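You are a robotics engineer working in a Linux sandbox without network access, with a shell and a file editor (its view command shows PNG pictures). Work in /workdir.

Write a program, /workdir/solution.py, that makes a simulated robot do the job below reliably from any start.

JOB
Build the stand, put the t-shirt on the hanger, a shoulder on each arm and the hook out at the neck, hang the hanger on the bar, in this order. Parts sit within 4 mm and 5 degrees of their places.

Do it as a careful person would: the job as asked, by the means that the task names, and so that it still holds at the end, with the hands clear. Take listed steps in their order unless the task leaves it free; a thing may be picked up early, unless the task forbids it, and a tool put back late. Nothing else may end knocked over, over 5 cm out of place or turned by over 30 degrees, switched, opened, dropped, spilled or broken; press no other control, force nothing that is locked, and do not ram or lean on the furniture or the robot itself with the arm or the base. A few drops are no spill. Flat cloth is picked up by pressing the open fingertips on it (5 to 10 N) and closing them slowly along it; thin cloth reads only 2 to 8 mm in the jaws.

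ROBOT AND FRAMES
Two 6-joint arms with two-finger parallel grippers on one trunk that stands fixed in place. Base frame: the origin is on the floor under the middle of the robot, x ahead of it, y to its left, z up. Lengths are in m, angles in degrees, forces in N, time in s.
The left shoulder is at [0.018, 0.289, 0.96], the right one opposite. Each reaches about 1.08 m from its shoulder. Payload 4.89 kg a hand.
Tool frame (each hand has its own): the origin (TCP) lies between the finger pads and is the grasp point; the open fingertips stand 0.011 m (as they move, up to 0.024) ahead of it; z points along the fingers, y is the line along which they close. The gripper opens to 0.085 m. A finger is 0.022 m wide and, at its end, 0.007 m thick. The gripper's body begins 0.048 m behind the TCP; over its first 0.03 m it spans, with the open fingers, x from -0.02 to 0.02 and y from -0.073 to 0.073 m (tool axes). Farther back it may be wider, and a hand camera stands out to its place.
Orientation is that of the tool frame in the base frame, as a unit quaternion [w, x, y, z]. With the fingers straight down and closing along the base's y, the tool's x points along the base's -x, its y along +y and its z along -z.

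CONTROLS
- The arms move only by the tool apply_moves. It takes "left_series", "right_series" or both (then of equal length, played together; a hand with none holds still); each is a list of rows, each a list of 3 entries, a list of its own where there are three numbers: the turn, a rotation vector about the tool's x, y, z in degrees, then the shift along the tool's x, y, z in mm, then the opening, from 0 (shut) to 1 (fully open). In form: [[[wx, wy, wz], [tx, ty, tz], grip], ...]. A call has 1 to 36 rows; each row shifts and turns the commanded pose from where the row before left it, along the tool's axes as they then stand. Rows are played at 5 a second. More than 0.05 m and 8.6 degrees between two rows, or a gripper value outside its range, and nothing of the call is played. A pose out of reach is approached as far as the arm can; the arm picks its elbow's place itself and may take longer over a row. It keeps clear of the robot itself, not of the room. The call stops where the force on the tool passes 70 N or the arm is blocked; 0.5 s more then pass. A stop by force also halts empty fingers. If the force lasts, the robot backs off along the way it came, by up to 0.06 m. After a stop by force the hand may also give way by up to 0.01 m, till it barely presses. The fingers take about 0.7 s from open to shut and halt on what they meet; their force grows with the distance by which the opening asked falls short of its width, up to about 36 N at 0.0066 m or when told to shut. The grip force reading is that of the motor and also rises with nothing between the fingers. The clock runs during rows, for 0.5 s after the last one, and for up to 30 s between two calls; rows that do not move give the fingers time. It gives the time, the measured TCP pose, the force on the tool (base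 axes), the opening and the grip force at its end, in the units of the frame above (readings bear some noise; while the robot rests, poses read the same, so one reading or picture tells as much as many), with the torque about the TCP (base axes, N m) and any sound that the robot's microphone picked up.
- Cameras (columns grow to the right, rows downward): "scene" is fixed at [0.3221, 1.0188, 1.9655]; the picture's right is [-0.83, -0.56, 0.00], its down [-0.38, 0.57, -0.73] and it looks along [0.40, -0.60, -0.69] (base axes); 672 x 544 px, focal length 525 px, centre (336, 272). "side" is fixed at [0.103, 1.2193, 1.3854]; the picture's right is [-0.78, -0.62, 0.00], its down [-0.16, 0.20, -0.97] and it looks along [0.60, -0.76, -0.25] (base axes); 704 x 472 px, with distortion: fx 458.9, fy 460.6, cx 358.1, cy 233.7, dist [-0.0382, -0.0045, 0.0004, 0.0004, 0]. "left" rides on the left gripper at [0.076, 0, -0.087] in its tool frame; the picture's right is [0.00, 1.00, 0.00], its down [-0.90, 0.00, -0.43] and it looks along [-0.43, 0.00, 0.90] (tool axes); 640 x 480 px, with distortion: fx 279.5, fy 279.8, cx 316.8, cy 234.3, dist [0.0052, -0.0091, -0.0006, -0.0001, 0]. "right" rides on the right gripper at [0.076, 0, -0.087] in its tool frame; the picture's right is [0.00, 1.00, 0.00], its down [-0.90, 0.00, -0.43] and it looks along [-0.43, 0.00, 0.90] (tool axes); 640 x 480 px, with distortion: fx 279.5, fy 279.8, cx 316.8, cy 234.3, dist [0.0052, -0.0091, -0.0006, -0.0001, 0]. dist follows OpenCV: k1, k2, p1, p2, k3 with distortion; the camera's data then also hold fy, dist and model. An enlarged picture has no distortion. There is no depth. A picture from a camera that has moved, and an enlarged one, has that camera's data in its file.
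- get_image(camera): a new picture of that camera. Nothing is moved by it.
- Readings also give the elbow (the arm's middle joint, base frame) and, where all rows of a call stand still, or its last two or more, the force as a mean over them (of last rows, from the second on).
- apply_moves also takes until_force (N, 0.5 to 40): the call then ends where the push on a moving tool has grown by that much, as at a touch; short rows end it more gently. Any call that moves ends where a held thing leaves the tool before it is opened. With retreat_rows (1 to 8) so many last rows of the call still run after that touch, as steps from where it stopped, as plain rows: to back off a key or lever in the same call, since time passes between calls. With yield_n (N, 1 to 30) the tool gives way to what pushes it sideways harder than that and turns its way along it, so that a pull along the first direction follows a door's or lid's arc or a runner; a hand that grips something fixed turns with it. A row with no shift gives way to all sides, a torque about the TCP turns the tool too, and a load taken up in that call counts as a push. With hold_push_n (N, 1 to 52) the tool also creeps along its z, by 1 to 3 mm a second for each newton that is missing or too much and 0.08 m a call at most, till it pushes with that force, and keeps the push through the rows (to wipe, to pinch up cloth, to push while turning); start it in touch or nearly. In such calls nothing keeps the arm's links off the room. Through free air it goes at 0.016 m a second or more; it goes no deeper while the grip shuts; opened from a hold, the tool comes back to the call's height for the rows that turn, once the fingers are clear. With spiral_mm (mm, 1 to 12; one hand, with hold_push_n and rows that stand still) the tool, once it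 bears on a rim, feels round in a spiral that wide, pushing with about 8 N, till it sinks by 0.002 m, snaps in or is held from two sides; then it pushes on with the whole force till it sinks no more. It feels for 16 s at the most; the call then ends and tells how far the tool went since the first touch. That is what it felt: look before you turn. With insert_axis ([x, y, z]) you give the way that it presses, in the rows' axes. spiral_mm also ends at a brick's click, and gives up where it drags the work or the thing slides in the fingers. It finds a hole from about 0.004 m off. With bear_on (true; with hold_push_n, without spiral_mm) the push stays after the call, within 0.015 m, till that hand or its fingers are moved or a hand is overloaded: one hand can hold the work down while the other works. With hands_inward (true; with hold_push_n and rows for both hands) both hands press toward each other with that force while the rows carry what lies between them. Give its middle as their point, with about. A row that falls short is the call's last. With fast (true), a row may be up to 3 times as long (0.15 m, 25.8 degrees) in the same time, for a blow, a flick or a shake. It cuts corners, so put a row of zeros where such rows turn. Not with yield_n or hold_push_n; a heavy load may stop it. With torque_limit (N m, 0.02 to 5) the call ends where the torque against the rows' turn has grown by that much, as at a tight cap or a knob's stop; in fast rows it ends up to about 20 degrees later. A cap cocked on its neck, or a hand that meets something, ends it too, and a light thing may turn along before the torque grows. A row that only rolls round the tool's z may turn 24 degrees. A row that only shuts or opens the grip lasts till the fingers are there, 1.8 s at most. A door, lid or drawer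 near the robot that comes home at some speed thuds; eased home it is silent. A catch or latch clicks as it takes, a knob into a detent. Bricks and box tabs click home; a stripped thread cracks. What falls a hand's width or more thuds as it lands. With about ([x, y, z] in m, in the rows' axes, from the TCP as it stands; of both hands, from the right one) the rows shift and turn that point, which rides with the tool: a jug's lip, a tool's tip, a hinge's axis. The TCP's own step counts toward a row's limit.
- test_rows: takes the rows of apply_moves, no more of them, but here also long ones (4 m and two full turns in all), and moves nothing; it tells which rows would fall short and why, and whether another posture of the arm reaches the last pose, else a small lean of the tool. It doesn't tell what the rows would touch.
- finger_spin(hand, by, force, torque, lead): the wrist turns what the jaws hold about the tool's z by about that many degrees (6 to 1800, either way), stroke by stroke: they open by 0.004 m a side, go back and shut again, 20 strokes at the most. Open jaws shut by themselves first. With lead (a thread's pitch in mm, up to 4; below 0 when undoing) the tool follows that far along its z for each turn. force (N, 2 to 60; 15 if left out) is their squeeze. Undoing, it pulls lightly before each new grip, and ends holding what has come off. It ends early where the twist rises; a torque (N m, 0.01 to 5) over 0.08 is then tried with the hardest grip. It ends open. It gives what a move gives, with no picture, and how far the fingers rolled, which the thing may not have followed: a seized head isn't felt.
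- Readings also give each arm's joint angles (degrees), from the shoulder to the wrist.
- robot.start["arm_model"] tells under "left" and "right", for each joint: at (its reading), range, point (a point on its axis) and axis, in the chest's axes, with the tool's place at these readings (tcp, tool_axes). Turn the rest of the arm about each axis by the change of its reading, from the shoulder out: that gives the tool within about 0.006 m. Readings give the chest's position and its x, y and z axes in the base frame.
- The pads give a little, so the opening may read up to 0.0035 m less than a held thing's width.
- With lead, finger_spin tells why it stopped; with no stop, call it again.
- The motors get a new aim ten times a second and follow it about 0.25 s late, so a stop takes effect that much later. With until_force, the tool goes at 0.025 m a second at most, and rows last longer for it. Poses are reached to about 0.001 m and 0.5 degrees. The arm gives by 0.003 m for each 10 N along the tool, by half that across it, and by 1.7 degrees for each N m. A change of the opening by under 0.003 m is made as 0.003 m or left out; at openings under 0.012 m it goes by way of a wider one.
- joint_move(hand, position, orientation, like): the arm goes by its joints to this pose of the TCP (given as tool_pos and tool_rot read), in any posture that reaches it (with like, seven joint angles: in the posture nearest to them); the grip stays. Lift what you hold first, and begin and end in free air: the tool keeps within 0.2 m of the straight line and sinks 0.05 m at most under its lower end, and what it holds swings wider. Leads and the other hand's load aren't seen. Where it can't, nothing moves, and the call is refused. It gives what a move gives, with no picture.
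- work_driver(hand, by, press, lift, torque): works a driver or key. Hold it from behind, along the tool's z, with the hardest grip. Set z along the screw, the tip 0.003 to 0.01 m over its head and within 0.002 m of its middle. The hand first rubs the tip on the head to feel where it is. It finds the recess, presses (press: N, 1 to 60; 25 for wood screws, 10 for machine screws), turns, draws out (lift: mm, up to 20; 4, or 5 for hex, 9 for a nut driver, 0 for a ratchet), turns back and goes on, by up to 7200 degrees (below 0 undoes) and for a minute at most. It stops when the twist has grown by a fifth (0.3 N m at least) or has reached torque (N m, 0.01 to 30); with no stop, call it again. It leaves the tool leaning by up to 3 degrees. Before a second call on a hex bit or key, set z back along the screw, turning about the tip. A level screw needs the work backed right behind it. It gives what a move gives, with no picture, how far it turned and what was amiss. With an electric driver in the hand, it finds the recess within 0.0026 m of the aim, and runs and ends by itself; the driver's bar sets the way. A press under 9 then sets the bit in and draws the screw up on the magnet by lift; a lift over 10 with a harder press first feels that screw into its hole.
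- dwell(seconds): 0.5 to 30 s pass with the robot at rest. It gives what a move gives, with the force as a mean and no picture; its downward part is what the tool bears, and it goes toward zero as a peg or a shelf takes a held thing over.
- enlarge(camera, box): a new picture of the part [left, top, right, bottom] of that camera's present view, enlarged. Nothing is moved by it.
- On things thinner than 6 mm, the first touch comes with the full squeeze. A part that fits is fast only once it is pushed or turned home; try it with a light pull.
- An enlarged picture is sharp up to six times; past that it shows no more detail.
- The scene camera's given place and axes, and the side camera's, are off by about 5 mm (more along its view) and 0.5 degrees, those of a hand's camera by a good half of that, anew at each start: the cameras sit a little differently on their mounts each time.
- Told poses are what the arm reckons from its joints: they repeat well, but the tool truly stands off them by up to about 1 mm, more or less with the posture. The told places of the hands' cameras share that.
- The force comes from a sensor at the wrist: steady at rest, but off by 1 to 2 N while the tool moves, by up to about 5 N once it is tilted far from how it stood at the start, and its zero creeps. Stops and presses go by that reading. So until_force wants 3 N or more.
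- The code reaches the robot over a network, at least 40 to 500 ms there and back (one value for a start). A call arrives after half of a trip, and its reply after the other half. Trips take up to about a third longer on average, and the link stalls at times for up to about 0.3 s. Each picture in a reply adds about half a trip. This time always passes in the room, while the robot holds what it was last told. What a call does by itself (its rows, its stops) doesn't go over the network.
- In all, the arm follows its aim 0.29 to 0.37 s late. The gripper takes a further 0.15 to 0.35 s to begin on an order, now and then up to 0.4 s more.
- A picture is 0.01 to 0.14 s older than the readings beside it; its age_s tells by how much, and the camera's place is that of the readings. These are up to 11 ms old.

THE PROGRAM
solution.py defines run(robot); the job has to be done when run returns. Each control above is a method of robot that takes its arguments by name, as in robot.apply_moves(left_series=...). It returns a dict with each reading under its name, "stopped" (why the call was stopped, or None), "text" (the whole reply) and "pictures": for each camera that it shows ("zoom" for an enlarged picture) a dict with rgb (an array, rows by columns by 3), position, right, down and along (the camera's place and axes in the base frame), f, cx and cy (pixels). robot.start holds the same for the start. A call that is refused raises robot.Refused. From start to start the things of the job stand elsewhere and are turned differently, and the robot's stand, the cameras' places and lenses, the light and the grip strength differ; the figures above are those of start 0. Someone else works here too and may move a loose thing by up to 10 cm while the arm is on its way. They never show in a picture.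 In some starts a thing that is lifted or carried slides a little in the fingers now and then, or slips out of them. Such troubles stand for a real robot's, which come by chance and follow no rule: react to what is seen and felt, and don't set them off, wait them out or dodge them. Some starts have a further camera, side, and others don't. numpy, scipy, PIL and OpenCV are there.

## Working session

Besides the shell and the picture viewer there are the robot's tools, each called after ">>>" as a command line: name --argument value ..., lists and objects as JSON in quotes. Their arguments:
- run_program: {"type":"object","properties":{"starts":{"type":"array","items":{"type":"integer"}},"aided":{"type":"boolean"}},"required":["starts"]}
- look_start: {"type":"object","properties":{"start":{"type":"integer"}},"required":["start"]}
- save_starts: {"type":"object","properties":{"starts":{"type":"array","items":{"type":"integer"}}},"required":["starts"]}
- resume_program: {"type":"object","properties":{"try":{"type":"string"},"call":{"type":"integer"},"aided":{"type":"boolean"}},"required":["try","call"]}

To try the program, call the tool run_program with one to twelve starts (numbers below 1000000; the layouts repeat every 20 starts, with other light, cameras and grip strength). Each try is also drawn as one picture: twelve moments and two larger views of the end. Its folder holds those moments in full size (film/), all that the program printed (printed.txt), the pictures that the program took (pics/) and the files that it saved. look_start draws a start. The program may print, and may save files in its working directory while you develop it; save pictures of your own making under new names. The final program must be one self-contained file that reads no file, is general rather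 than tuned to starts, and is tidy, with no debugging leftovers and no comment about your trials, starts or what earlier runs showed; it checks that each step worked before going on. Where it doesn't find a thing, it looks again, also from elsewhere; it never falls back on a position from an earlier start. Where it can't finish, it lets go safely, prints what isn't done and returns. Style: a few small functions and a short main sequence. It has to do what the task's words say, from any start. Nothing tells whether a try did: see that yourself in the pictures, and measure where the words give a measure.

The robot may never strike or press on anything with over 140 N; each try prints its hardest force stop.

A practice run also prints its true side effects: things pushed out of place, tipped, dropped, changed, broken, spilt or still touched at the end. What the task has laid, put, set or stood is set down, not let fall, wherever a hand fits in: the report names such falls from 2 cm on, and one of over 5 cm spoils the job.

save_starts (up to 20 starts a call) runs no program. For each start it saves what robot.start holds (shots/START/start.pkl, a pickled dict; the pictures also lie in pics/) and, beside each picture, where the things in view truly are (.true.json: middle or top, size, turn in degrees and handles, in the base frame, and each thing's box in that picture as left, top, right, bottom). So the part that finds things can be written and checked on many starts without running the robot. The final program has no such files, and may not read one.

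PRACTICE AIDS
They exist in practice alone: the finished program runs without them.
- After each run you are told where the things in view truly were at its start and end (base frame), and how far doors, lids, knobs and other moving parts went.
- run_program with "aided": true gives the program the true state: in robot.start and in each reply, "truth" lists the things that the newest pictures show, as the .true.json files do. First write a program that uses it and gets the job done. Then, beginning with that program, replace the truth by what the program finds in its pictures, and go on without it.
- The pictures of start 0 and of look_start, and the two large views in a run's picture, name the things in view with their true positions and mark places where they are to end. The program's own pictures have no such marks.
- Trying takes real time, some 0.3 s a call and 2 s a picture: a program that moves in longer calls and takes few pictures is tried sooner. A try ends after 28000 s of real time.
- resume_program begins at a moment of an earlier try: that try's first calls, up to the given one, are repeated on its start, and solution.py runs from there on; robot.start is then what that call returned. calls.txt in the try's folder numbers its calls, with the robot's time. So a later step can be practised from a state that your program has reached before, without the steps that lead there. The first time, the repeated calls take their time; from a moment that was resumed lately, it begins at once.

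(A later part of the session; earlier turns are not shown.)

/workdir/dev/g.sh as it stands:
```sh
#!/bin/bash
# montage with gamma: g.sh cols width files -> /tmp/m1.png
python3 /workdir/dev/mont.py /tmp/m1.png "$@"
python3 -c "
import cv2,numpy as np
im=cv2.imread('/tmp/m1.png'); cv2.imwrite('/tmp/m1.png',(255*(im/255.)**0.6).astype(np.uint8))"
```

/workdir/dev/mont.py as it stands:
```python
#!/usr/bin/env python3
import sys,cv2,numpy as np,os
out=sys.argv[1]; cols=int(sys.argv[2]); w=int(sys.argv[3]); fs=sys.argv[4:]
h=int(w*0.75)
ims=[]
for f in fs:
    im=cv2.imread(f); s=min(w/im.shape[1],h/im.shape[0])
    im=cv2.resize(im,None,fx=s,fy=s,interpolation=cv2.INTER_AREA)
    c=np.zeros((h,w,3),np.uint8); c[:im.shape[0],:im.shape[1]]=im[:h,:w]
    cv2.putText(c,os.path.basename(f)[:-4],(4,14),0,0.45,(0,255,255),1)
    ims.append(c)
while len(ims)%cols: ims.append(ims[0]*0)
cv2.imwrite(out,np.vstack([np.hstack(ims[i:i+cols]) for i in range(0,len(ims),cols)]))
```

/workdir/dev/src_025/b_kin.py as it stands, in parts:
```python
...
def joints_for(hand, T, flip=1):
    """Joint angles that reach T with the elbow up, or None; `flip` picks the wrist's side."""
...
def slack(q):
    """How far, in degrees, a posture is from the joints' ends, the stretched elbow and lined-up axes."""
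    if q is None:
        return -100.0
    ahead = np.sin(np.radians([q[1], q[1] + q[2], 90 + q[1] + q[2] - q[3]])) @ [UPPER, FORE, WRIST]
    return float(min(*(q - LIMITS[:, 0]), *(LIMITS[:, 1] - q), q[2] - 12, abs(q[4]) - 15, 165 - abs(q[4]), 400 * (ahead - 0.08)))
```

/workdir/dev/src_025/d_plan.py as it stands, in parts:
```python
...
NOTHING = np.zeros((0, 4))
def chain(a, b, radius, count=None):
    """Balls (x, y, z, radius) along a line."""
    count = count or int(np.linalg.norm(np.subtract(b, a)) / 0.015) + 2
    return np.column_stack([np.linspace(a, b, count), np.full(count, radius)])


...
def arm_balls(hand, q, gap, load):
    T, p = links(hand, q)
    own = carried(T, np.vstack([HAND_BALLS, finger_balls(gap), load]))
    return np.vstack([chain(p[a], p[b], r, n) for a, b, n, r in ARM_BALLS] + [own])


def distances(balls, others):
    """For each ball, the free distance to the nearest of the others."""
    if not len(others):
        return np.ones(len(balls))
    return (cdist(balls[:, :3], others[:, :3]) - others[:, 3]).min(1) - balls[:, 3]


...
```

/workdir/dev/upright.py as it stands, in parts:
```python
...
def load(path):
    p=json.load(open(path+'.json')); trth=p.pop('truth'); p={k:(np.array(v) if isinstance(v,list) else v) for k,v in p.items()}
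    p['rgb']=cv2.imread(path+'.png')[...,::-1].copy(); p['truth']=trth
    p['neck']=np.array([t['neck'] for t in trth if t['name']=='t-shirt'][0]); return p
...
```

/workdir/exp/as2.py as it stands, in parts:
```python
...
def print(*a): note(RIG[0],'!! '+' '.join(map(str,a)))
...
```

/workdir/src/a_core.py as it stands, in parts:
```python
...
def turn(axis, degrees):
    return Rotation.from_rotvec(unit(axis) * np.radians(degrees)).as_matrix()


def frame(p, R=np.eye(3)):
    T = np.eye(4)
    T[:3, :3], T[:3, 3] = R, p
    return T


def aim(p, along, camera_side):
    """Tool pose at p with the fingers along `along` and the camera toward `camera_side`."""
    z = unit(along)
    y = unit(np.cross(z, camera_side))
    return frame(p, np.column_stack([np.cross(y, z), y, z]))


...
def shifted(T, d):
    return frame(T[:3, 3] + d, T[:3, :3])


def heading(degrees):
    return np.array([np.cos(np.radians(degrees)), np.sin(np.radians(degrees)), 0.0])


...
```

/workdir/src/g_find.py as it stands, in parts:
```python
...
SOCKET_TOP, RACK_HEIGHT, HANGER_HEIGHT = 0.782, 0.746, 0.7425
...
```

View /tmp/m1.png

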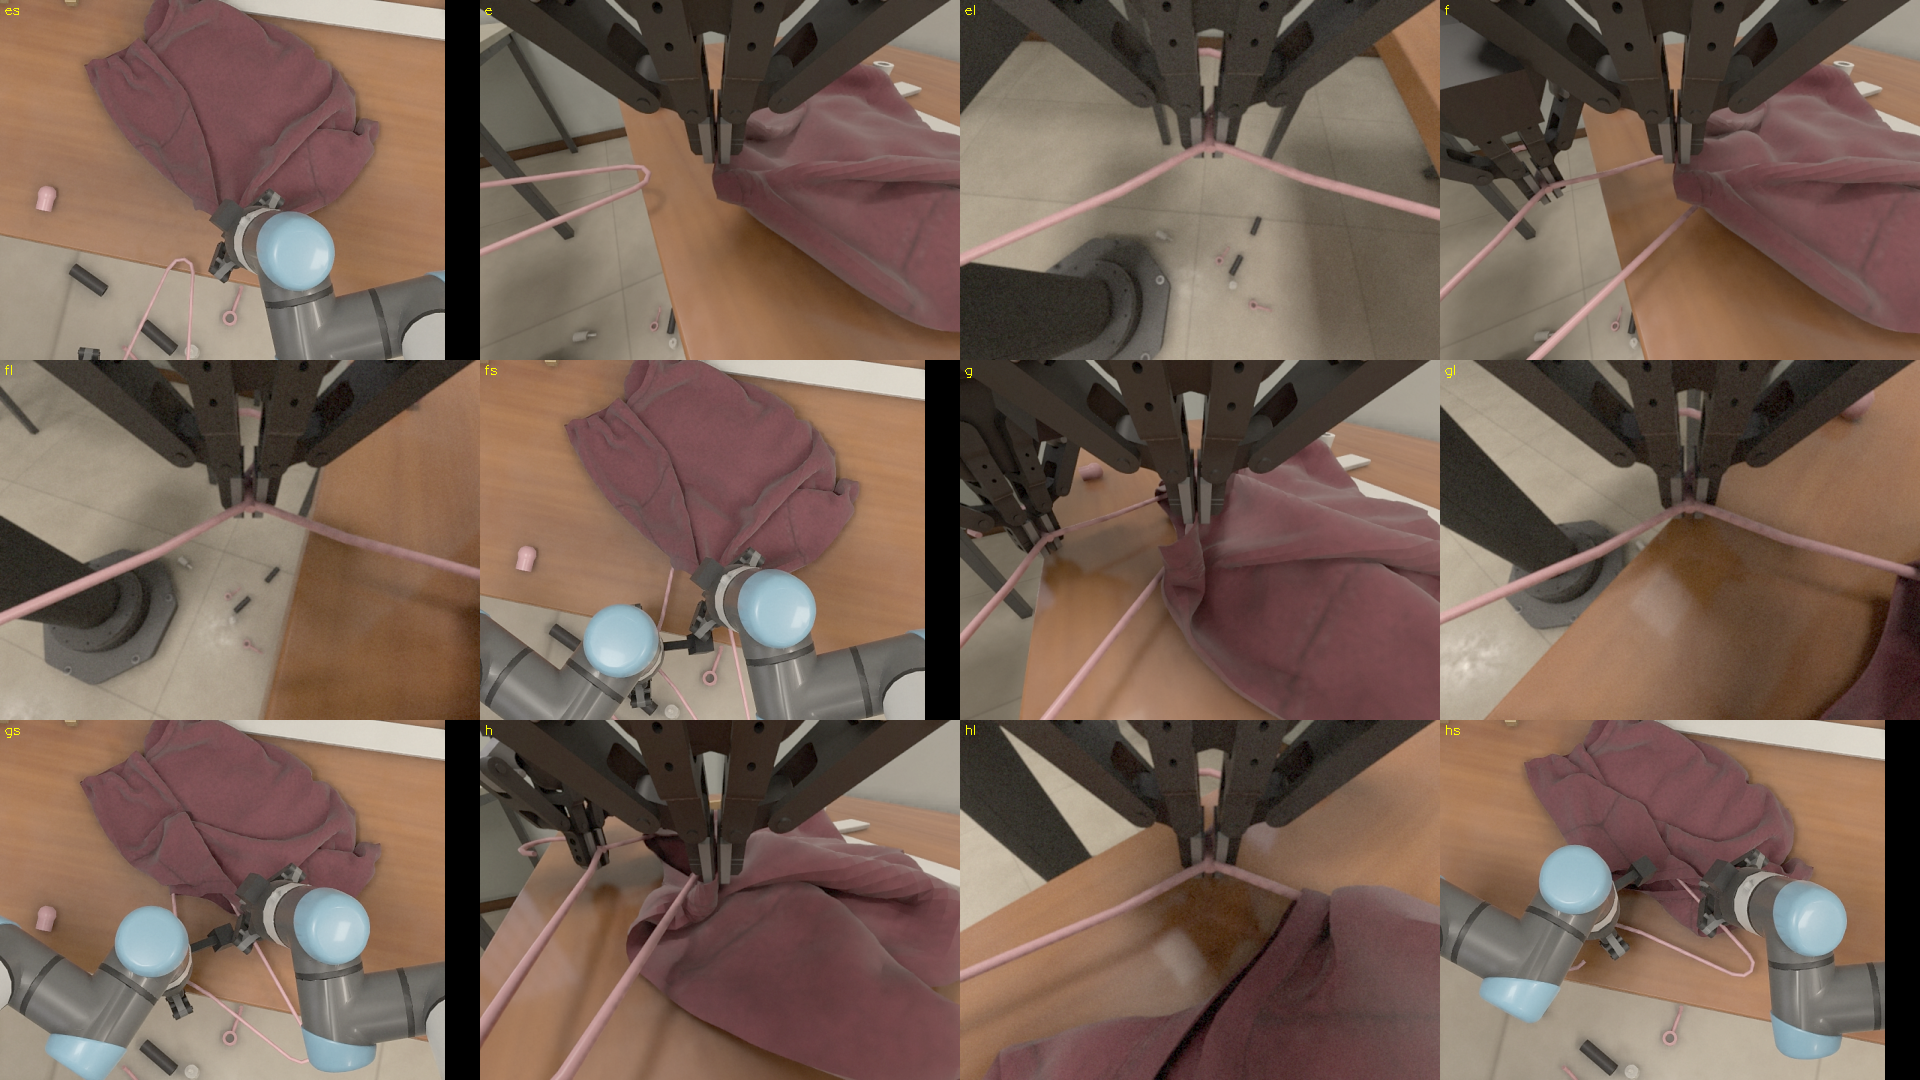

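```bash
cd /workdir && dev/g.sh 4 480 runs/017_start18/{i0,i0s,i2,i2s,i4,i4l,i6,i6l,i7l,ys,z,zs}.png
```

```text
(no output)
```

View /tmp/m1.png

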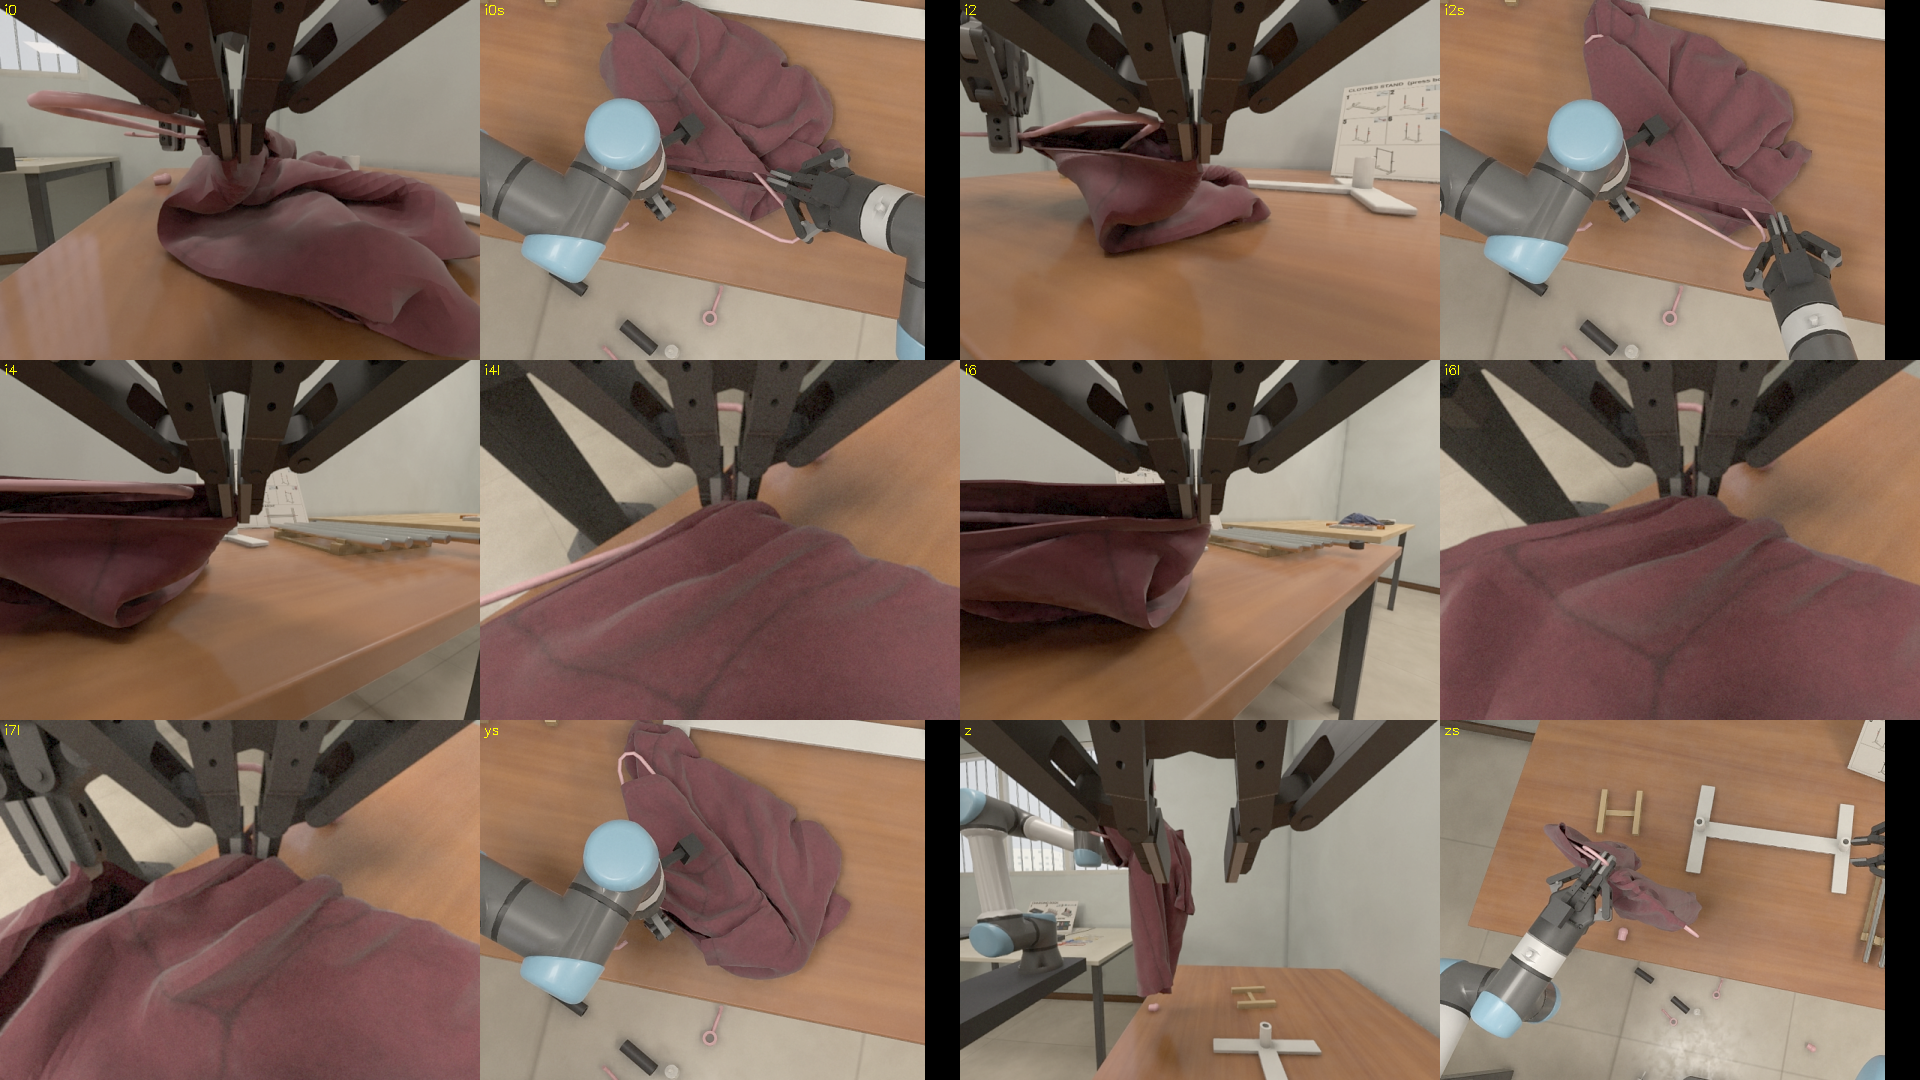

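```bash
cd /workdir && cp -r src dev/src_025b && cat src/i_stand.py | sed -n 1,60p && cat > /tmp/k1.py <<'E'
exec(open('/workdir/dev/lib.py').read())
def G_(lean,tw=0):
    along=turn(X,-lean)@-Y
    return frame(0*Z,turn(Y,tw))@aim(0.001*Z-0.006*along,along,Z)
for L in (10,16,22,28):
  for xb,yb in ((.85,.09),(.846,-.19),(.947,-.068)):
    out=[]
    for a in (15,25,35,45):
        H=frame([xb,yb+0.02,1.39],turn(Z,a)); q=joints_for('left',H@G_(L)); out.append(f'{a}: q4 {q[3]:.0f} q5 {q[4]:.0f} q6 {q[5]:.0f} sl {slack(q):.0f}' if q is not None else 'x')
    print(L,xb,yb,out)
for L in (10,22):
  for p in ([.58,.15,1.35],[.6,.0,1.35],[.62,.3,1.35]):
    print(L,p,[(a,joints_for('left',frame(p,turn(Z,a))@G_(L))[3:].round()) for a in (20,35,60,90,120)])
E
python3 /tmp/k1.py
```

```text
# ---------------------------------------------------------------- building the stand

class Joint:
    """Where a part goes on a post: the heights of the mouth that it enters and of its seat, and the mouth's shape."""

    def __init__(self, kind, mouth, seat, shape):
        self.kind, self.mouth, self.seat, self.shape = kind, mouth, seat, shape


TUBE_END = [rod(-0.04, 0, 0.008)]
JOINTS = [Joint('tube', SOCKET_TOP, 0.732, [rod(0, 0.0001, 0.00845), rod(-0.03, 0, 0.0143)]),
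          Joint('joiner', 1.067, 1.032, TUBE_END),
          Joint('tube', 1.108, 1.073, [rod(0, 0.0001, 0.00845), rod(-0.04, 0, 0.0125)]),
          Joint('hook', 1.408, 1.108, TUBE_END),
          Joint('head', 1.408, 1.372, TUBE_END)]
BAR_JOINT = Joint('bar', 1.444, 1.415, [rod(-0.029, 0, 0.004), rod(-0.05, -0.029, 0.0125)])
KNOB_JOINT = Joint('knob', 1.444, 1.431, [rod(-0.013, 0, 0.004), rod(-0.029, -0.013, 0.0135), rod(-0.013, -0.029, 0.0135)])
HOVER, BAR_HEIGHT = 0.035, 1.423
GIVE = 0.0005  # how far a level hand gives for each N
BAR_GIVE = 0.008  # how far the bar's far eye gives in the grip for each N m
PECKS = [0 * X] + [0.002 * heading(a) for a in (0, 180, 60, 240, 120, 300)]


def on_post(rig, hand, height):
    return np.r_[rig.sockets[hand][:2], height]


def seatings(rig, hand, joint, G):
    """(ease, pose at the mouth) of the ways in which a hand can seat a part that it holds by grip G."""
    room = Room(rig, hand, gap=0.045, load=NOTHING, beside=NOTHING, without=[hand, 'bar'])
    mouth = on_post(rig, hand, joint.mouth)
    if joint.kind in ROUND:
        yaws = [outward(hand, mouth) - SIDE[hand] * yaw for yaw in (0, -12, 12, -25, 25, -40, 40)]
    else:
        yaws = [yaw_of(rig.sockets[hand] - rig.sockets[OTHER[hand]])]
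    for yaw in yaws:
        P = frame(mouth - (0.2 * heading(yaw) if joint is BAR_JOINT else 0), turn(Z, yaw))
        if (ease := room.ease(shifted(P @ G, 0.025 * Z), shifted(P @ G, (joint.seat - joint.mouth) * Z))) > 0:
            yield ease, P


def easiest(ways):
    """The first of (ease, ...) tuples with room to spare, else the easiest; (0,) if there is none."""
    return choose(iter_chain(ways, [(0.0,)]), lambda way: way[0] + 1e-9, '')


def passing(rig, giver, joint, G):
    taker = OTHER[giver]
    wanted = (G2 for G2 in side_grips(joint.kind, taker) if easiest(seatings(rig, taker, joint, G2))[0] > 0.3)
    return easiest(meetings(rig, giver, joint.kind, G, wanted))


def plans(rig, joint, server):
    """(ease, hand, part, part pose, grip) of the ways to get a part into the server's hand."""
    for hand in (server, OTHER[server]):
        onward = {}
        for part in sorted((p for p in rig.loose if p.kind == joint.kind), key=lambda p: -p.middle[1] * (1 if p.kind == 'tube' else SIDE[hand])):
            for ease, P, G in pickups(rig, part, hand):
10 0.85 0.09 ['x', '25: q4 201 q5 23 q6 -156 sl 8', '35: q4 201 q5 34 q6 -165 sl 10', '45: q4 201 q5 46 q6 -170 sl 5']
10 0.846 -0.19 ['x', 'x', '35: q4 173 q5 56 q6 -173 sl -8', '45: q4 181 q5 69 q6 -176 sl -1']
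10 0.947 -0.068 ['x', 'x', 'x', 'x']
16 0.85 0.09 ['x', '25: q4 210 q5 27 q6 -145 sl 12', '35: q4 211 q5 37 q6 -157 sl 18', '45: q4 210 q5 48 q6 -165 sl 10']
16 0.846 -0.19 ['x', 'x', 'x', '45: q4 186 q5 70 q6 -174 sl 1']
16 0.947 -0.068 ['x', 'x', 'x', 'x']
22 0.85 0.09 ['x', '25: q4 217 q5 31 q6 -138 sl 6', '35: q4 219 q5 40 q6 -151 sl 24', '45: q4 218 q5 50 q6 -160 sl 15']
22 0.846 -0.19 ['x', 'x', 'x', 'x']
22 0.947 -0.068 ['x', 'x', 'x', 'x']
28 0.85 0.09 ['x', '25: q4 220 q5 36 q6 -132 sl -4', '35: q4 225 q5 43 q6 -146 sl 27', '45: q4 224 q5 53 q6 -156 sl 19']
28 0.846 -0.19 ['x', 'x', 'x', 'x']
28 0.947 -0.068 ['x', 'x', 'x', 'x']
10 [0.58, 0.15, 1.35] [(20, array([ 251.,   12., -127.])), (35, array([ 228.,   27., -160.])), (60, array([ 218.,   63., -175.])), (90, array([217., 114., 176.])), (120, array([224., 154., 158.]))]
10 [0.6, 0.0, 1.35] [(20, array([ 223.,   29., -161.])), (35, array([ 218.,   48., -171.])), (60, array([ 215.,   85., -179.])), (90, array([215., 129., 172.])), (120, array([223., 163., 144.]))]
10 [0.62, 0.3, 1.35] [(20, array([-51.,  13., -48.])), (35, array([ 256.,   12., -121.])), (60, array([ 223.,   38., -167.])), (90, array([ 217.,   87., -180.])), (120, array([220., 135., 170.]))]
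22 [0.58, 0.15, 1.35] [(20, array([ 268.,   24., -114.])), (35, array([ 251.,   34., -144.])), (60, array([ 238.,   66., -170.])), (90, array([236., 111., 171.])), (120, array([247., 147., 142.]))]
22 [0.6, 0.0, 1.35] [(20, array([ 244.,   35., -145.])), (35, array([ 237.,   52., -161.])), (60, array([ 232.,   85., -178.])), (90, array([233., 125., 163.])), (120, array([244., 154., 125.]))]
22 [0.62, 0.3, 1.35] [(20, array([-64.,  23., -72.])), (35, array([ 271.,   23., -110.])), (60, array([ 245.,   44., -155.])), (90, array([ 236.,   88., -179.])), (120, array([240., 131., 160.]))]
```

```bash
cd /workdir && cat > /tmp/k2.py <<'E'
exec(open('/workdir/dev/lib.py').read())
def G_(lean,side=1):
    along=turn(X,-lean)@-Y
    return aim(0.001*Z-0.006*along,along,side*Z)
B=[]
for n in range(20):
    th=[x for f in glob.glob(f'/workdir/shots/{n}/pics/*.true.json') for x in json.load(open(f))['things']]
    b=[t for t in th if t['name']=='rail base'][0]; h=[t for t in th if t['name']=='hanger'][0]; B.append((b['centre'][:2],b['yaw']+90,h))
for n,((xb,yb),yaw,h) in enumerate(B):
    P=frame(np.r_[h['centre'][:2],HANGER_HEIGHT]+0.024*heading(h['yaw']+90),turn(Z,h['yaw']+180)@turn(X,90))
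    Lmin=next(L for L in range(-10,40,2) if all((q:=joints_for('left',shifted(P@G_(L),z*Z))) is not None and q[2]>20 for z in (0,0.05)))
    q6=joints_for('left',P@G_(Lmin))[5]
    c=np.array([xb,yb,0]); d=heading(yaw+90)
    things=np.vstack([chain(c+s*0.2*d+0.72*Z,c+s*0.2*d+1.46*Z,0.0125) for s in (1,-1)]+[chain(c-0.2*d+1.423*Z,c+0.2*d+1.423*Z,0.008)])
    res=[]
    for side in (1,-1):
      for a in (30,40):
        best=None
        for off in np.arange(-0.02,0.14,0.01):
            for L in (0,5,10,15):
                G=G_(L,side); qs=[joints_for('left',frame(c+off*d+z*Z-b*heading(a+yaw),turn(Z,a+yaw))@G) for z,b in ((1.39,0),(1.355,0),(1.385,0.06))]
                if any(q is None for q in qs): continue
                s=min(slack(q) for q in qs); cl=min(distances(np.delete(arm_balls('left',q,0.006,NOTHING),slice(-6,None),0),things).min() for q in qs)
                if s>3 and cl>0.008: best=f'off {off:.2f} L{L} q6 {qs[0][5]:.0f} cl {cl:.3f}'; break
            if best: break
        res.append(best)
    print(n,Lmin,round(q6),res)
E
python3 /tmp/k2.py
```

```text
0 6 170 ['off 0.05 L10 q6 -153 cl 0.013', 'off -0.02 L10 q6 -167 cl 0.018', 'off 0.05 L10 q6 27 cl 0.013', 'off -0.02 L5 q6 7 cl 0.012']
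1 12 172 ['off 0.07 L10 q6 -170 cl 0.011', None, 'off 0.07 L10 q6 10 cl 0.011', 'off 0.01 L5 q6 3 cl 0.012']
2 26 175 ['off 0.04 L10 q6 -168 cl 0.014', 'off -0.01 L15 q6 -170 cl 0.020', 'off 0.04 L10 q6 12 cl 0.014', 'off -0.02 L5 q6 3 cl 0.012']
3 12 148 ['off 0.00 L10 q6 -171 cl 0.009', 'off 0.04 L15 q6 -170 cl 0.024', 'off 0.00 L10 q6 9 cl 0.009', 'off -0.02 L5 q6 3 cl 0.012']
4 20 -172 ['off 0.04 L10 q6 -163 cl 0.012', 'off -0.02 L10 q6 -171 cl 0.018', 'off 0.04 L10 q6 17 cl 0.012', 'off -0.02 L5 q6 5 cl 0.012']
5 4 178 ['off 0.00 L10 q6 -170 cl 0.009', 'off 0.02 L15 q6 -170 cl 0.023', 'off 0.00 L10 q6 10 cl 0.009', 'off -0.02 L5 q6 3 cl 0.012']
6 16 173 [None, None, None, None]
7 12 176 [None, 'off 0.07 L15 q6 -167 cl 0.009', None, 'off 0.03 L5 q6 4 cl 0.012']
8 8 167 [None, 'off 0.01 L15 q6 -167 cl 0.024', None, 'off -0.02 L5 q6 4 cl 0.012']
9 12 159 [None, 'off 0.03 L15 q6 -169 cl 0.023', None, 'off 0.00 L5 q6 3 cl 0.012']
10 14 166 [None, 'off 0.06 L10 q6 -169 cl 0.018', None, 'off 0.03 L5 q6 5 cl 0.012']
11 -4 160 ['off -0.01 L10 q6 -170 cl 0.009', 'off 0.01 L15 q6 -170 cl 0.024', 'off -0.01 L10 q6 10 cl 0.009', 'off -0.02 L5 q6 3 cl 0.012']
12 16 172 ['off 0.02 L10 q6 -168 cl 0.009', 'off -0.02 L15 q6 -170 cl 0.018', 'off 0.02 L10 q6 12 cl 0.009', 'off -0.02 L5 q6 4 cl 0.012']
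13 14 -174 [None, None, None, None]
14 10 169 [None, 'off -0.02 L10 q6 -168 cl 0.018', None, 'off -0.02 L5 q6 6 cl 0.012']
15 -2 179 [None, 'off 0.06 L10 q6 -171 cl 0.018', None, 'off 0.01 L5 q6 4 cl 0.012']
16 6 157 ['off 0.07 L10 q6 -164 cl 0.011', 'off -0.02 L15 q6 -168 cl 0.021', 'off 0.07 L10 q6 16 cl 0.011', 'off -0.02 L5 q6 4 cl 0.012']
17 4 -177 [None, 'off 0.02 L10 q6 -171 cl 0.018', None, 'off -0.02 L5 q6 4 cl 0.012']
18 4 -178 [None, 'off 0.03 L15 q6 -169 cl 0.023', None, 'off 0.00 L5 q6 3 cl 0.012']
19 10 178 [None, None, None, None]
```

```bash
cd /workdir && sed -n 60,330p src/i_stand.py; sed -n 130,215p src/f_see.py
```

```text
            for ease, P, G in pickups(rig, part, hand):
                key = G.round(3).tobytes()
                if key not in onward:
                    onward[key] = (easiest(seatings(rig, hand, joint, G)) if hand == server else passing(rig, hand, joint, G))[0]
                yield min(ease, onward[key] + 0.01 * ease), hand, part, P, G


def fetch(rig, joint, server):
    """Picks up a part for the joint, after a fresh look at it; returns the hand that has it."""
    seen, last = [], []
    for attempt in range(9):
        ease, *plan = easiest(plans(rig, joint, server))
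        unseen = [part for part in rig.loose if part.kind == joint.kind and part not in seen]
        if not ease and not unseen:
            survey(rig, attempt)
            continue
        hand, part = plan[:2] if ease else (HANDS[int(unseen[0].middle[1] < 0)], unseen[0])
        park(rig, OTHER[hand])
        if ease and part in last and np.linalg.norm(part.middle - looked) < 0.025:
            pick(rig, *plan)
            return hand
        looked, last = part.middle, inspect(rig, hand, part)
        seen += last
    raise Failed(f'no {joint.kind} is to be had')


def bring(rig, joint, server):
    """Gets a part into the server's hand, held so that it can be seated; returns its pose at the mouth."""
    for _ in range(5):
        hand = next((h for h in HANDS if holds(rig, h)), None) or fetch(rig, joint, server)
        G = np.linalg.inv(rig.held[hand].pose)
        ease, *poses = easiest(seatings(rig, hand, joint, G))
        if hand == server and ease:
            return poses[0]
        ease, *poses = passing(rig, hand, joint, G) if hand != server else (0,)
        if ease:
            hand_over(rig, hand, *poses)
        else:
            set_down(rig, hand)
    raise Failed(f'the {server} hand gets no good hold of the {joint.kind}')


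def views_of(rig, hand, point, count):
    """Pictures of a point from different sides: by this hand's camera if it shows the point, and by the other hand's."""
    other, own = OTHER[hand], camera_at(rig, hand, rig.pose(hand))
    pics = [zoom_on(rig, hand, point, 0.15)] if in_view(own, point - 0.025 * Z) and in_view(own, point + 0.025 * Z) else []

    def likeness(way):
        return max([0.62] + [tool(point, *way)[:3, 2] @ unit(point - pic['position']) for pic in pics])

    while len(pics) < count:
        ways = sorted(product(np.array([60, 70, 50, 40, 30, 20, 10]) * SIDE[hand] + rig.random.uniform(-5, 5), (65, 80, 102, 52)), key=likeness)
        views = [(distance, *way, SIDE[other] * roll, off)
                 for way in ways if likeness(way) < 0.9 for distance, roll, off in product((0.3, 0.4), (0, 45, 90), (25, 12))]
        pics.append(look_at(rig, other, point, 0.17, views))
    return pics


def compare(rig, hand, post, joint, end, views=2):
    """The poses of a post's mouth and of the held part's end above it. Both come from the same pictures, whose errors cancel."""
    mouth, lean = on_post(rig, post, joint.mouth), 0.015 + 0.045 * (joint.mouth - SOCKET_TOP)
    pics = views_of(rig, hand, (mouth + end[:3, 3]) / 2, views)
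    return (locate(pics, frame(mouth), joint.shape, [lean, lean, 0.004], f'top of the {post} post')[:3, 3],
            locate(pics, end, ENDS[joint.kind], [0.03 if joint is BAR_JOINT else 0.014, 0.014, 0.012], joint.kind))


def forward(T):
    return heading(yaw_of(T[:3, 2]))


@contextmanager
def hovering(rig, hand, P):
    """Brings the held part from the front to just above the pose P, and draws the hand back afterwards."""
    T = shifted(P, HOVER * Z) @ np.linalg.inv(rig.held[hand].pose)
    park(rig, OTHER[hand])
    travel(rig, hand, shifted(T, -0.07 * forward(T)))
    try:
        if not holds(rig, hand) or rig.go(hand, T, step=0.02):
            raise Failed('the part slipped')
        yield
    finally:
        rig.go(hand, shifted(rig.pose(hand), -0.07 * forward(T)), step=0.025)


def feel_in(place, depth=0.01, force=4):
    """Pecks round a mouth till the part goes in. `place` moves it by an offset from there and returns its height."""
    for spot in PECKS:
        place(spot + 0.004 * Z, step=0.01)
        if place(spot - depth * Z, step=0.0012, options=dict(until_force=force)) < -0.62 * depth:
            return spot
        place(spot + 0.004 * Z, step=0.01)
    place(HOVER * Z, step=0.01)
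    raise Failed('the part does not go in')


def placer(rig, hand, P):
    G = np.linalg.inv(rig.held[hand].pose)

    def place(offset, **how):
        rig.go(hand, shifted(P, offset) @ G, **how)
        return (rig.pose(hand) @ np.linalg.inv(G))[2, 3] - P[2, 3]

    return place


def slide_home(rig, hand, place, way):
    """Lowers a part along `way` till it bears on its seat, and opens the jaws."""
    for force in (6, 14):
        place(way + 0.006 * Z, step=0.004, options=dict(until_force=force))
        above = place(way - 0.012 * Z, step=0.0012, options=dict(until_force=force)) - way[2]
        if above < 0.005 or not holds(rig, hand):
            break
    if holds(rig, hand) and not -0.01 < above < 0.02:
        place(HOVER * Z, step=0.01)
        raise Failed(f'the {rig.held[hand].kind} finds no seat')
    let_go(rig, hand)


def press_from_above(rig, hand, top):
    """Presses on a knob with the side of the shut fingers, harder each time; tells whether it snapped home."""
    T = tool(top + 0.011 * Z, yaw_of(rig.pose(hand)[:3, 2]), 90)
    rig.go(hand, shifted(T, 0.015 * Z - 0.07 * T[:3, 2]), rest=2, grips={hand: 0})
    rig.go(hand, shifted(T, 0.015 * Z))
    for force in (40, 55):
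        down = shifted(T, -(0.005 + force * GIVE) * Z)
        rig.go(hand, [down] * 4 + [shifted(T, 0.015 * Z)], step=0.003)
        if done := 'snap' in rig.now['text']:
            break
    rig.go(hand, [shifted(T, 0.02 * Z), shifted(T, 0.02 * Z - 0.07 * T[:3, 2])], step=0.02)
    return done


def enter(rig, hand, joint, P):
    """Lines the hovering part up with its mouth and starts it there; returns its pose at the mouth."""
    for _ in range(3):
        mouth, end = compare(rig, hand, hand, joint, held_pose(rig, hand))
        rig.held[hand] = Part(joint.kind, np.linalg.inv(rig.pose(hand)) @ end)
        P = frame(mouth, P[:3, :3])
        placer(rig, hand, P)(HOVER * Z, step=0.02)
        if np.linalg.norm((mouth - end[:3, 3])[:2]) < 0.007:
            park(rig, OTHER[hand])
            return shifted(P, feel_in(placer(rig, hand, P), 0.006 if joint is KNOB_JOINT else 0.01, 9 if joint.mouth == SOCKET_TOP else 4))
    raise Failed(f'the {joint.kind} does not line up')


def aim_hook(rig, hand, P):
    """Looks at the hook between the open jaws and turns it on the post till it points as P does."""
    for _ in range(3):
        rig.jaws(hand, 0.6, 2)
        pic = zoom_on(rig, hand, placed(P, 0.025 * X), 0.12)
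        score, seen = edge_fit(pic, P @ frame(0 * X, turn(Y, 5)), SOLIDS['hook'] + ENDS['hook'][:1], 0.004 * np.eye(3), [15 * Z])
        off = wrap(yaw_of(P[:3, 0]) - yaw_of(seen[:3, 0]))
        if score < 0.45 or abs(off) < 2:
            break
        rig.jaws(hand, 0, 1)
        rig.go(hand, frame(seen[:3, 3], turn(Z, off)) @ frame(-seen[:3, 3]) @ rig.pose(hand), swing=2)
    rig.jaws(hand, 0.4, 2)


def mount(rig, hand, joint):
    """Puts one part on a post."""
    P = bring(rig, joint, hand)
    with hovering(rig, hand, P):
        P = enter(rig, hand, joint, P)
        if joint.mouth == SOCKET_TOP:
            rig.sockets[hand] = np.r_[P[:2, 3], SOCKET_TOP]
        way = on_post(rig, hand, P[2, 3] + joint.seat - joint.mouth) - P[:3, 3]
        slide_home(rig, hand, placer(rig, hand, P), way)
        if joint.kind == 'hook':
            aim_hook(rig, hand, shifted(P, way))
            rig.fixed[hand, 'hook'] = Part('hook', shifted(P, way)).balls()
    raise_post(rig, hand, max(rig.fixed[hand][-1, 2], joint.seat + max(b[2] for _, b, _ in SOLIDS[joint.kind])))


def mount_knob(rig, hand):
    P = bring(rig, KNOB_JOINT, hand)
    with hovering(rig, hand, P):
        upright = (P - enter(rig, hand, KNOB_JOINT, P))[:3, 3] * [1, 1, 0]
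        if np.linalg.norm(upright) > 0.004:
            rig.go(hand, shifted(rig.pose(hand), upright), step=0.003, options=dict(until_force=5))
        rig.go(hand, shifted(rig.pose(hand), -0.04 * Z), step=0.0012, options=dict(until_force=30))
        done = 'snap' in rig.now['text']
        let_go(rig, hand, 0.015 * Z)
    if not done and not press_from_above(rig, hand, P[:3, 3] + 0.018 * Z):
        print(f'the {hand} knob did not click')
    raise_post(rig, hand, KNOB_JOINT.seat + 0.031)


def bar_between(left, right, up=Z):
    """The pose of the bar whose eyes are in line with two points, with the left eye's foot on the first."""
    along = unit(left - right)
    across = unit(np.cross(up, along))
    return frame(left - 0.2 * along, np.column_stack([along, across, np.cross(along, across)]))


def measure_bar(rig):
    """Finds where along it the left hand holds the bar, and how its eyes are rolled."""
    travel(rig, 'left', frame(MEETING_PLACE + 0.15 * Z, turn(Z, 90)) @ np.linalg.inv(rig.held['left'].pose))
    eye = held_pose(rig, 'left') @ frame(0.2 * X)
    pic = zoom_on(rig, 'left', placed(eye, 0.008 * Z), 0.11)
    for play in (0.025, 0.002):
        _, eye = edge_fit(pic, eye, ENDS['bar'], np.diag([play, 0.005, 0.002]) @ eye[:3, :3].T, [14 * eye[:3, 0]])
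    rig.held['left'] = Part('bar', np.linalg.inv(rig.pose('left')) @ eye @ frame(-0.2 * X))


def far_eye_placer(rig, near, far):
    """As `placer`, for the bar's right eye over the pin `far`, while its left eye rides on the other pin at `near`."""
    G, free = np.linalg.inv(rig.held['left'].pose), rig.torque('left')

    def place(offset, **how):
        left, right = near + min(offset[2] + 0.01, 0) * Z, far + offset
        rig.go('left', bar_between(right + 0.4 * unit(left - right), right) @ G, swing=0.3, **how)
        borne = (free - rig.torque('left')) @ unit(np.cross(left - right, Z))
        return placed(rig.pose('left') @ np.linalg.inv(G), -0.2 * X)[2] - far[2] + max(borne, 0) * BAR_GIVE

    return place


def mount_bar(rig):
    """Puts the bar's left eye on its pin, then the right one, and lowers the bar."""
    P = bring(rig, BAR_JOINT, 'left')
    measure_bar(rig)
    with hovering(rig, 'left', P @ frame(0.004 * Z, turn(Y, 1.2))):
        bar = held_pose(rig, 'left')
        near, left = compare(rig, 'left', 'left', BAR_JOINT, bar @ frame(0.2 * X), 1)
        far, right = compare(rig, 'left', 'right', BAR_JOINT, bar @ frame(-0.2 * X))
        bar = bar_between(left[:3, 3], right[:3, 3], bar[:3, 2] + right[:3, 2])
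        far += placed(bar, -0.2 * X) - right[:3, 3]
        rig.held['left'] = Part('bar', np.linalg.inv(rig.pose('left')) @ bar)
        place = placer(rig, 'left', bar_between(near, far + 0.016 * Z))
        place(HOVER * Z, step=0.02, swing=1.5)
        near = near + feel_in(place) - 0.01 * Z
        try:
            lower = far_eye_placer(rig, near, far)
            slide_home(rig, 'left', lower, feel_in(lower, 0.007) + (BAR_JOINT.seat - BAR_JOINT.mouth) * Z)
        except Failed:
            place(HOVER * Z, step=0.01, swing=1.5)
            raise
    rig.fixed['bar'] = chain(*(on_post(rig, h, BAR_HEIGHT) for h in HANDS), 0.02)


def persist(rig, step, *args):
    """Tries a step up to five times; after a failure it looks over the table anew, unless the part is still in hand."""
    for attempt in range(5):
        try:
            in_hand = [hand for hand in HANDS if holds(rig, hand)]
            if attempt and (not in_hand or attempt == 2):
                survey(rig, attempt)
            return step(rig, *args)
        except Failed as trouble:
            print(f'{trouble}; trying again')
            last = trouble
    raise last


def build_stand(rig):
    for hand in HANDS:
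        calibrate(rig, hand)
    survey(rig)
    for joint, hand in product(JOINTS, HANDS):
        persist(rig, mount, hand, joint)
    persist(rig, mount_bar)
    for hand in HANDS:
        persist(rig, mount_knob, hand)
        grain = np.ones((max(2, round(0.002 / view.pixel)) | 1,) * 2, np.uint8)
        mask = cv2.morphologyEx(view.share[colour], cv2.MORPH_CLOSE, grain) > 0
        labels, _ = ndimage.label(mask)
        for k, box in enumerate(ndimage.find_objects(labels), 1):
            box = tuple(slice(max(s.start - int(0.015 / view.pixel), 0), s.stop + int(0.015 / view.pixel)) for s in box)
            blob = ndimage.binary_fill_holes(labels[box] == k)
            rim = ndimage.binary_dilation(blob, iterations=int(0.005 / view.pixel)) & ~blob
            if not 3e-4 < blob.sum() * view.pixel ** 2 < 4e-3 or view.seen[box][rim].mean() < 0.95 or view.share['table'][box][rim].mean() < 0.4:
                continue

            def attempt(kind, rest, yaw):
                T = frame(view.point([box[1].start, box[0].start]) * [1, 1, 0] + TABLE * Z, turn(Z, yaw)) @ rest
                shapes = [SOLIDS[kind]] + ([JOINER_TOP] if kind == 'joiner' and rest[2, 2] > 0.9 else [])
                return *max((matched(view, blob, [box[1].start, box[0].start], shape, T) for shape in shapes), key=lambda m: m[0]), kind, rest, yaw

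            tries = [attempt(kind, rest, yaw) for kind in COLOUR if COLOUR[kind] == colour for rest in RESTS[kind]
                     for yaw in range(0, 360, 20 if kind == 'hook' or rest[2, 2] < 0.9 else 360)]
            tries = sorted(tries, key=lambda t: -t[0])[:4]
            for step in (7, 3, 1):
                tries = [max([t] + [attempt(*t[2:4], t[4] + s) for s in (-step, step)], key=lambda t: t[0]) for t in tries]
            overlap, T, kind = max(tries, key=lambda t: t[0] + 0.03 * (t[3] is RESTS[t[2]][0]))[:3]
            if overlap > 0.62:
                found.append(Part(kind, T, overlap))
    return found


def outline(eye, T, rims):
    """Points on the edges that cylinders' sides and second ends show to a camera, and the edges' directions there."""
    points, directions = [], []
    for a, b, r in rims:
        a, b = placed(T, [a, b])
        axis, length = unit(b - a), np.linalg.norm(b - a)
        out = spokes(axis, 36)
        shown = ((out @ (eye - b) > 0) & (length > 0.001) | (axis @ (eye - b) > 0)) & (r > 0.003)
        line = np.linspace(a, b, min(int(length / 0.002), 10))
        side = r * unit(np.cross(axis, eye - a))
        points += [b + r * out[shown], line + side, line - side]
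        directions += [np.cross(axis, out[shown]), np.tile(axis, (2 * len(line), 1))]
    return np.vstack(points), np.vstack(directions)


def edge_scores(pic, pixels, along, blur):
    """For rows of outline points, the share that lie on an edge of their own direction."""
    image = cv2.GaussianBlur(np.sqrt(pic['rgb'].astype(np.float32) + 4), (0, 0), blur)
    du, dv = (sample(cv2.Sobel(image, -1, *d) * blur / 8, pixels) for d in ((1, 0), (0, 1)))
    across, askew = (np.linalg.norm(du * a[:, None] + dv * b[:, None], axis=-1) for a, b in ((along[:, 1], -along[:, 0]), along.T))
    edge = np.maximum(across - 1.5 * askew, 0)
    return (edge / (edge + 0.08)).mean(-1)


def lattice(counts, steps):
    return np.stack(np.meshgrid(*(np.arange(-n, n + 1) * s for n, s in zip(counts, steps)), indexing='ij'), -1)


def edge_fit(pic, T, solids, shifts, turns=(), trust=0.01):
    """Moves a model within +-shifts and +-turns (rotation vectors) till it lies on the picture's edges.

    Returns the share of its outline that found an edge, and the pose."""
    ranges = np.array([np.r_[s, 0, 0, 0] for s in shifts] + [np.r_[0, 0, 0, np.radians(t)] for t in turns])
    points, directions = outline(pic['position'], T, solids)
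    along = project(pic, points + 0.001 * directions) - project(pic, points)
    along /= np.linalg.norm(along, axis=1, keepdims=True)

    def seen(tries):
        motions = tries.reshape(-1, len(ranges)) @ ranges
        return project(pic, (points - T[:3, 3]) @ Rotation.from_rotvec(-motions[:, 3:]).as_matrix() + T[:3, 3] + motions[:, None, :3])

    def rate(tries):
        away = (tries[..., :len(shifts)] ** 2).sum(-1)
        return edge_scores(pic, seen(tries), along, max(0.6 * step, 1.5)).reshape(away.shape) - trust * away / (away + 0.1)

    moves = seen(np.eye(len(ranges)) / 10) - project(pic, points)
    spans = 10 * np.abs(moves[..., 0] * along[:, 1] - moves[..., 1] * along[:, 0]).max(1)
    spans = np.clip(spans, 0.1, 600)
    step = next(s for s in np.arange(3, 999, 0.5) if np.prod(2 * (spans // s) + 1) < 9000)
    tries = lattice(spans // step, step / spans)
    scores = rate(tries)
    peaks = scores == ndimage.maximum_filter(scores, 3)
    best = tries[peaks][np.argsort(-scores[peaks])[:8]]
    while step > 0.4:
        step *= 0.7
        tries = best[:, None] + lattice([1] * len(spans), np.minimum(step / spans, 0.5)).reshape(-1, len(spans))
        scores = rate(tries)
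        best = tries[np.arange(len(best)), scores.argmax(1)]
    motion = best[scores.max(1).argmax()] @ ranges
    return scores.max(), frame(T[:3, 3] + motion[:3], Rotation.from_rotvec(motion[3:]).as_matrix() @ T[:3, :3])
```

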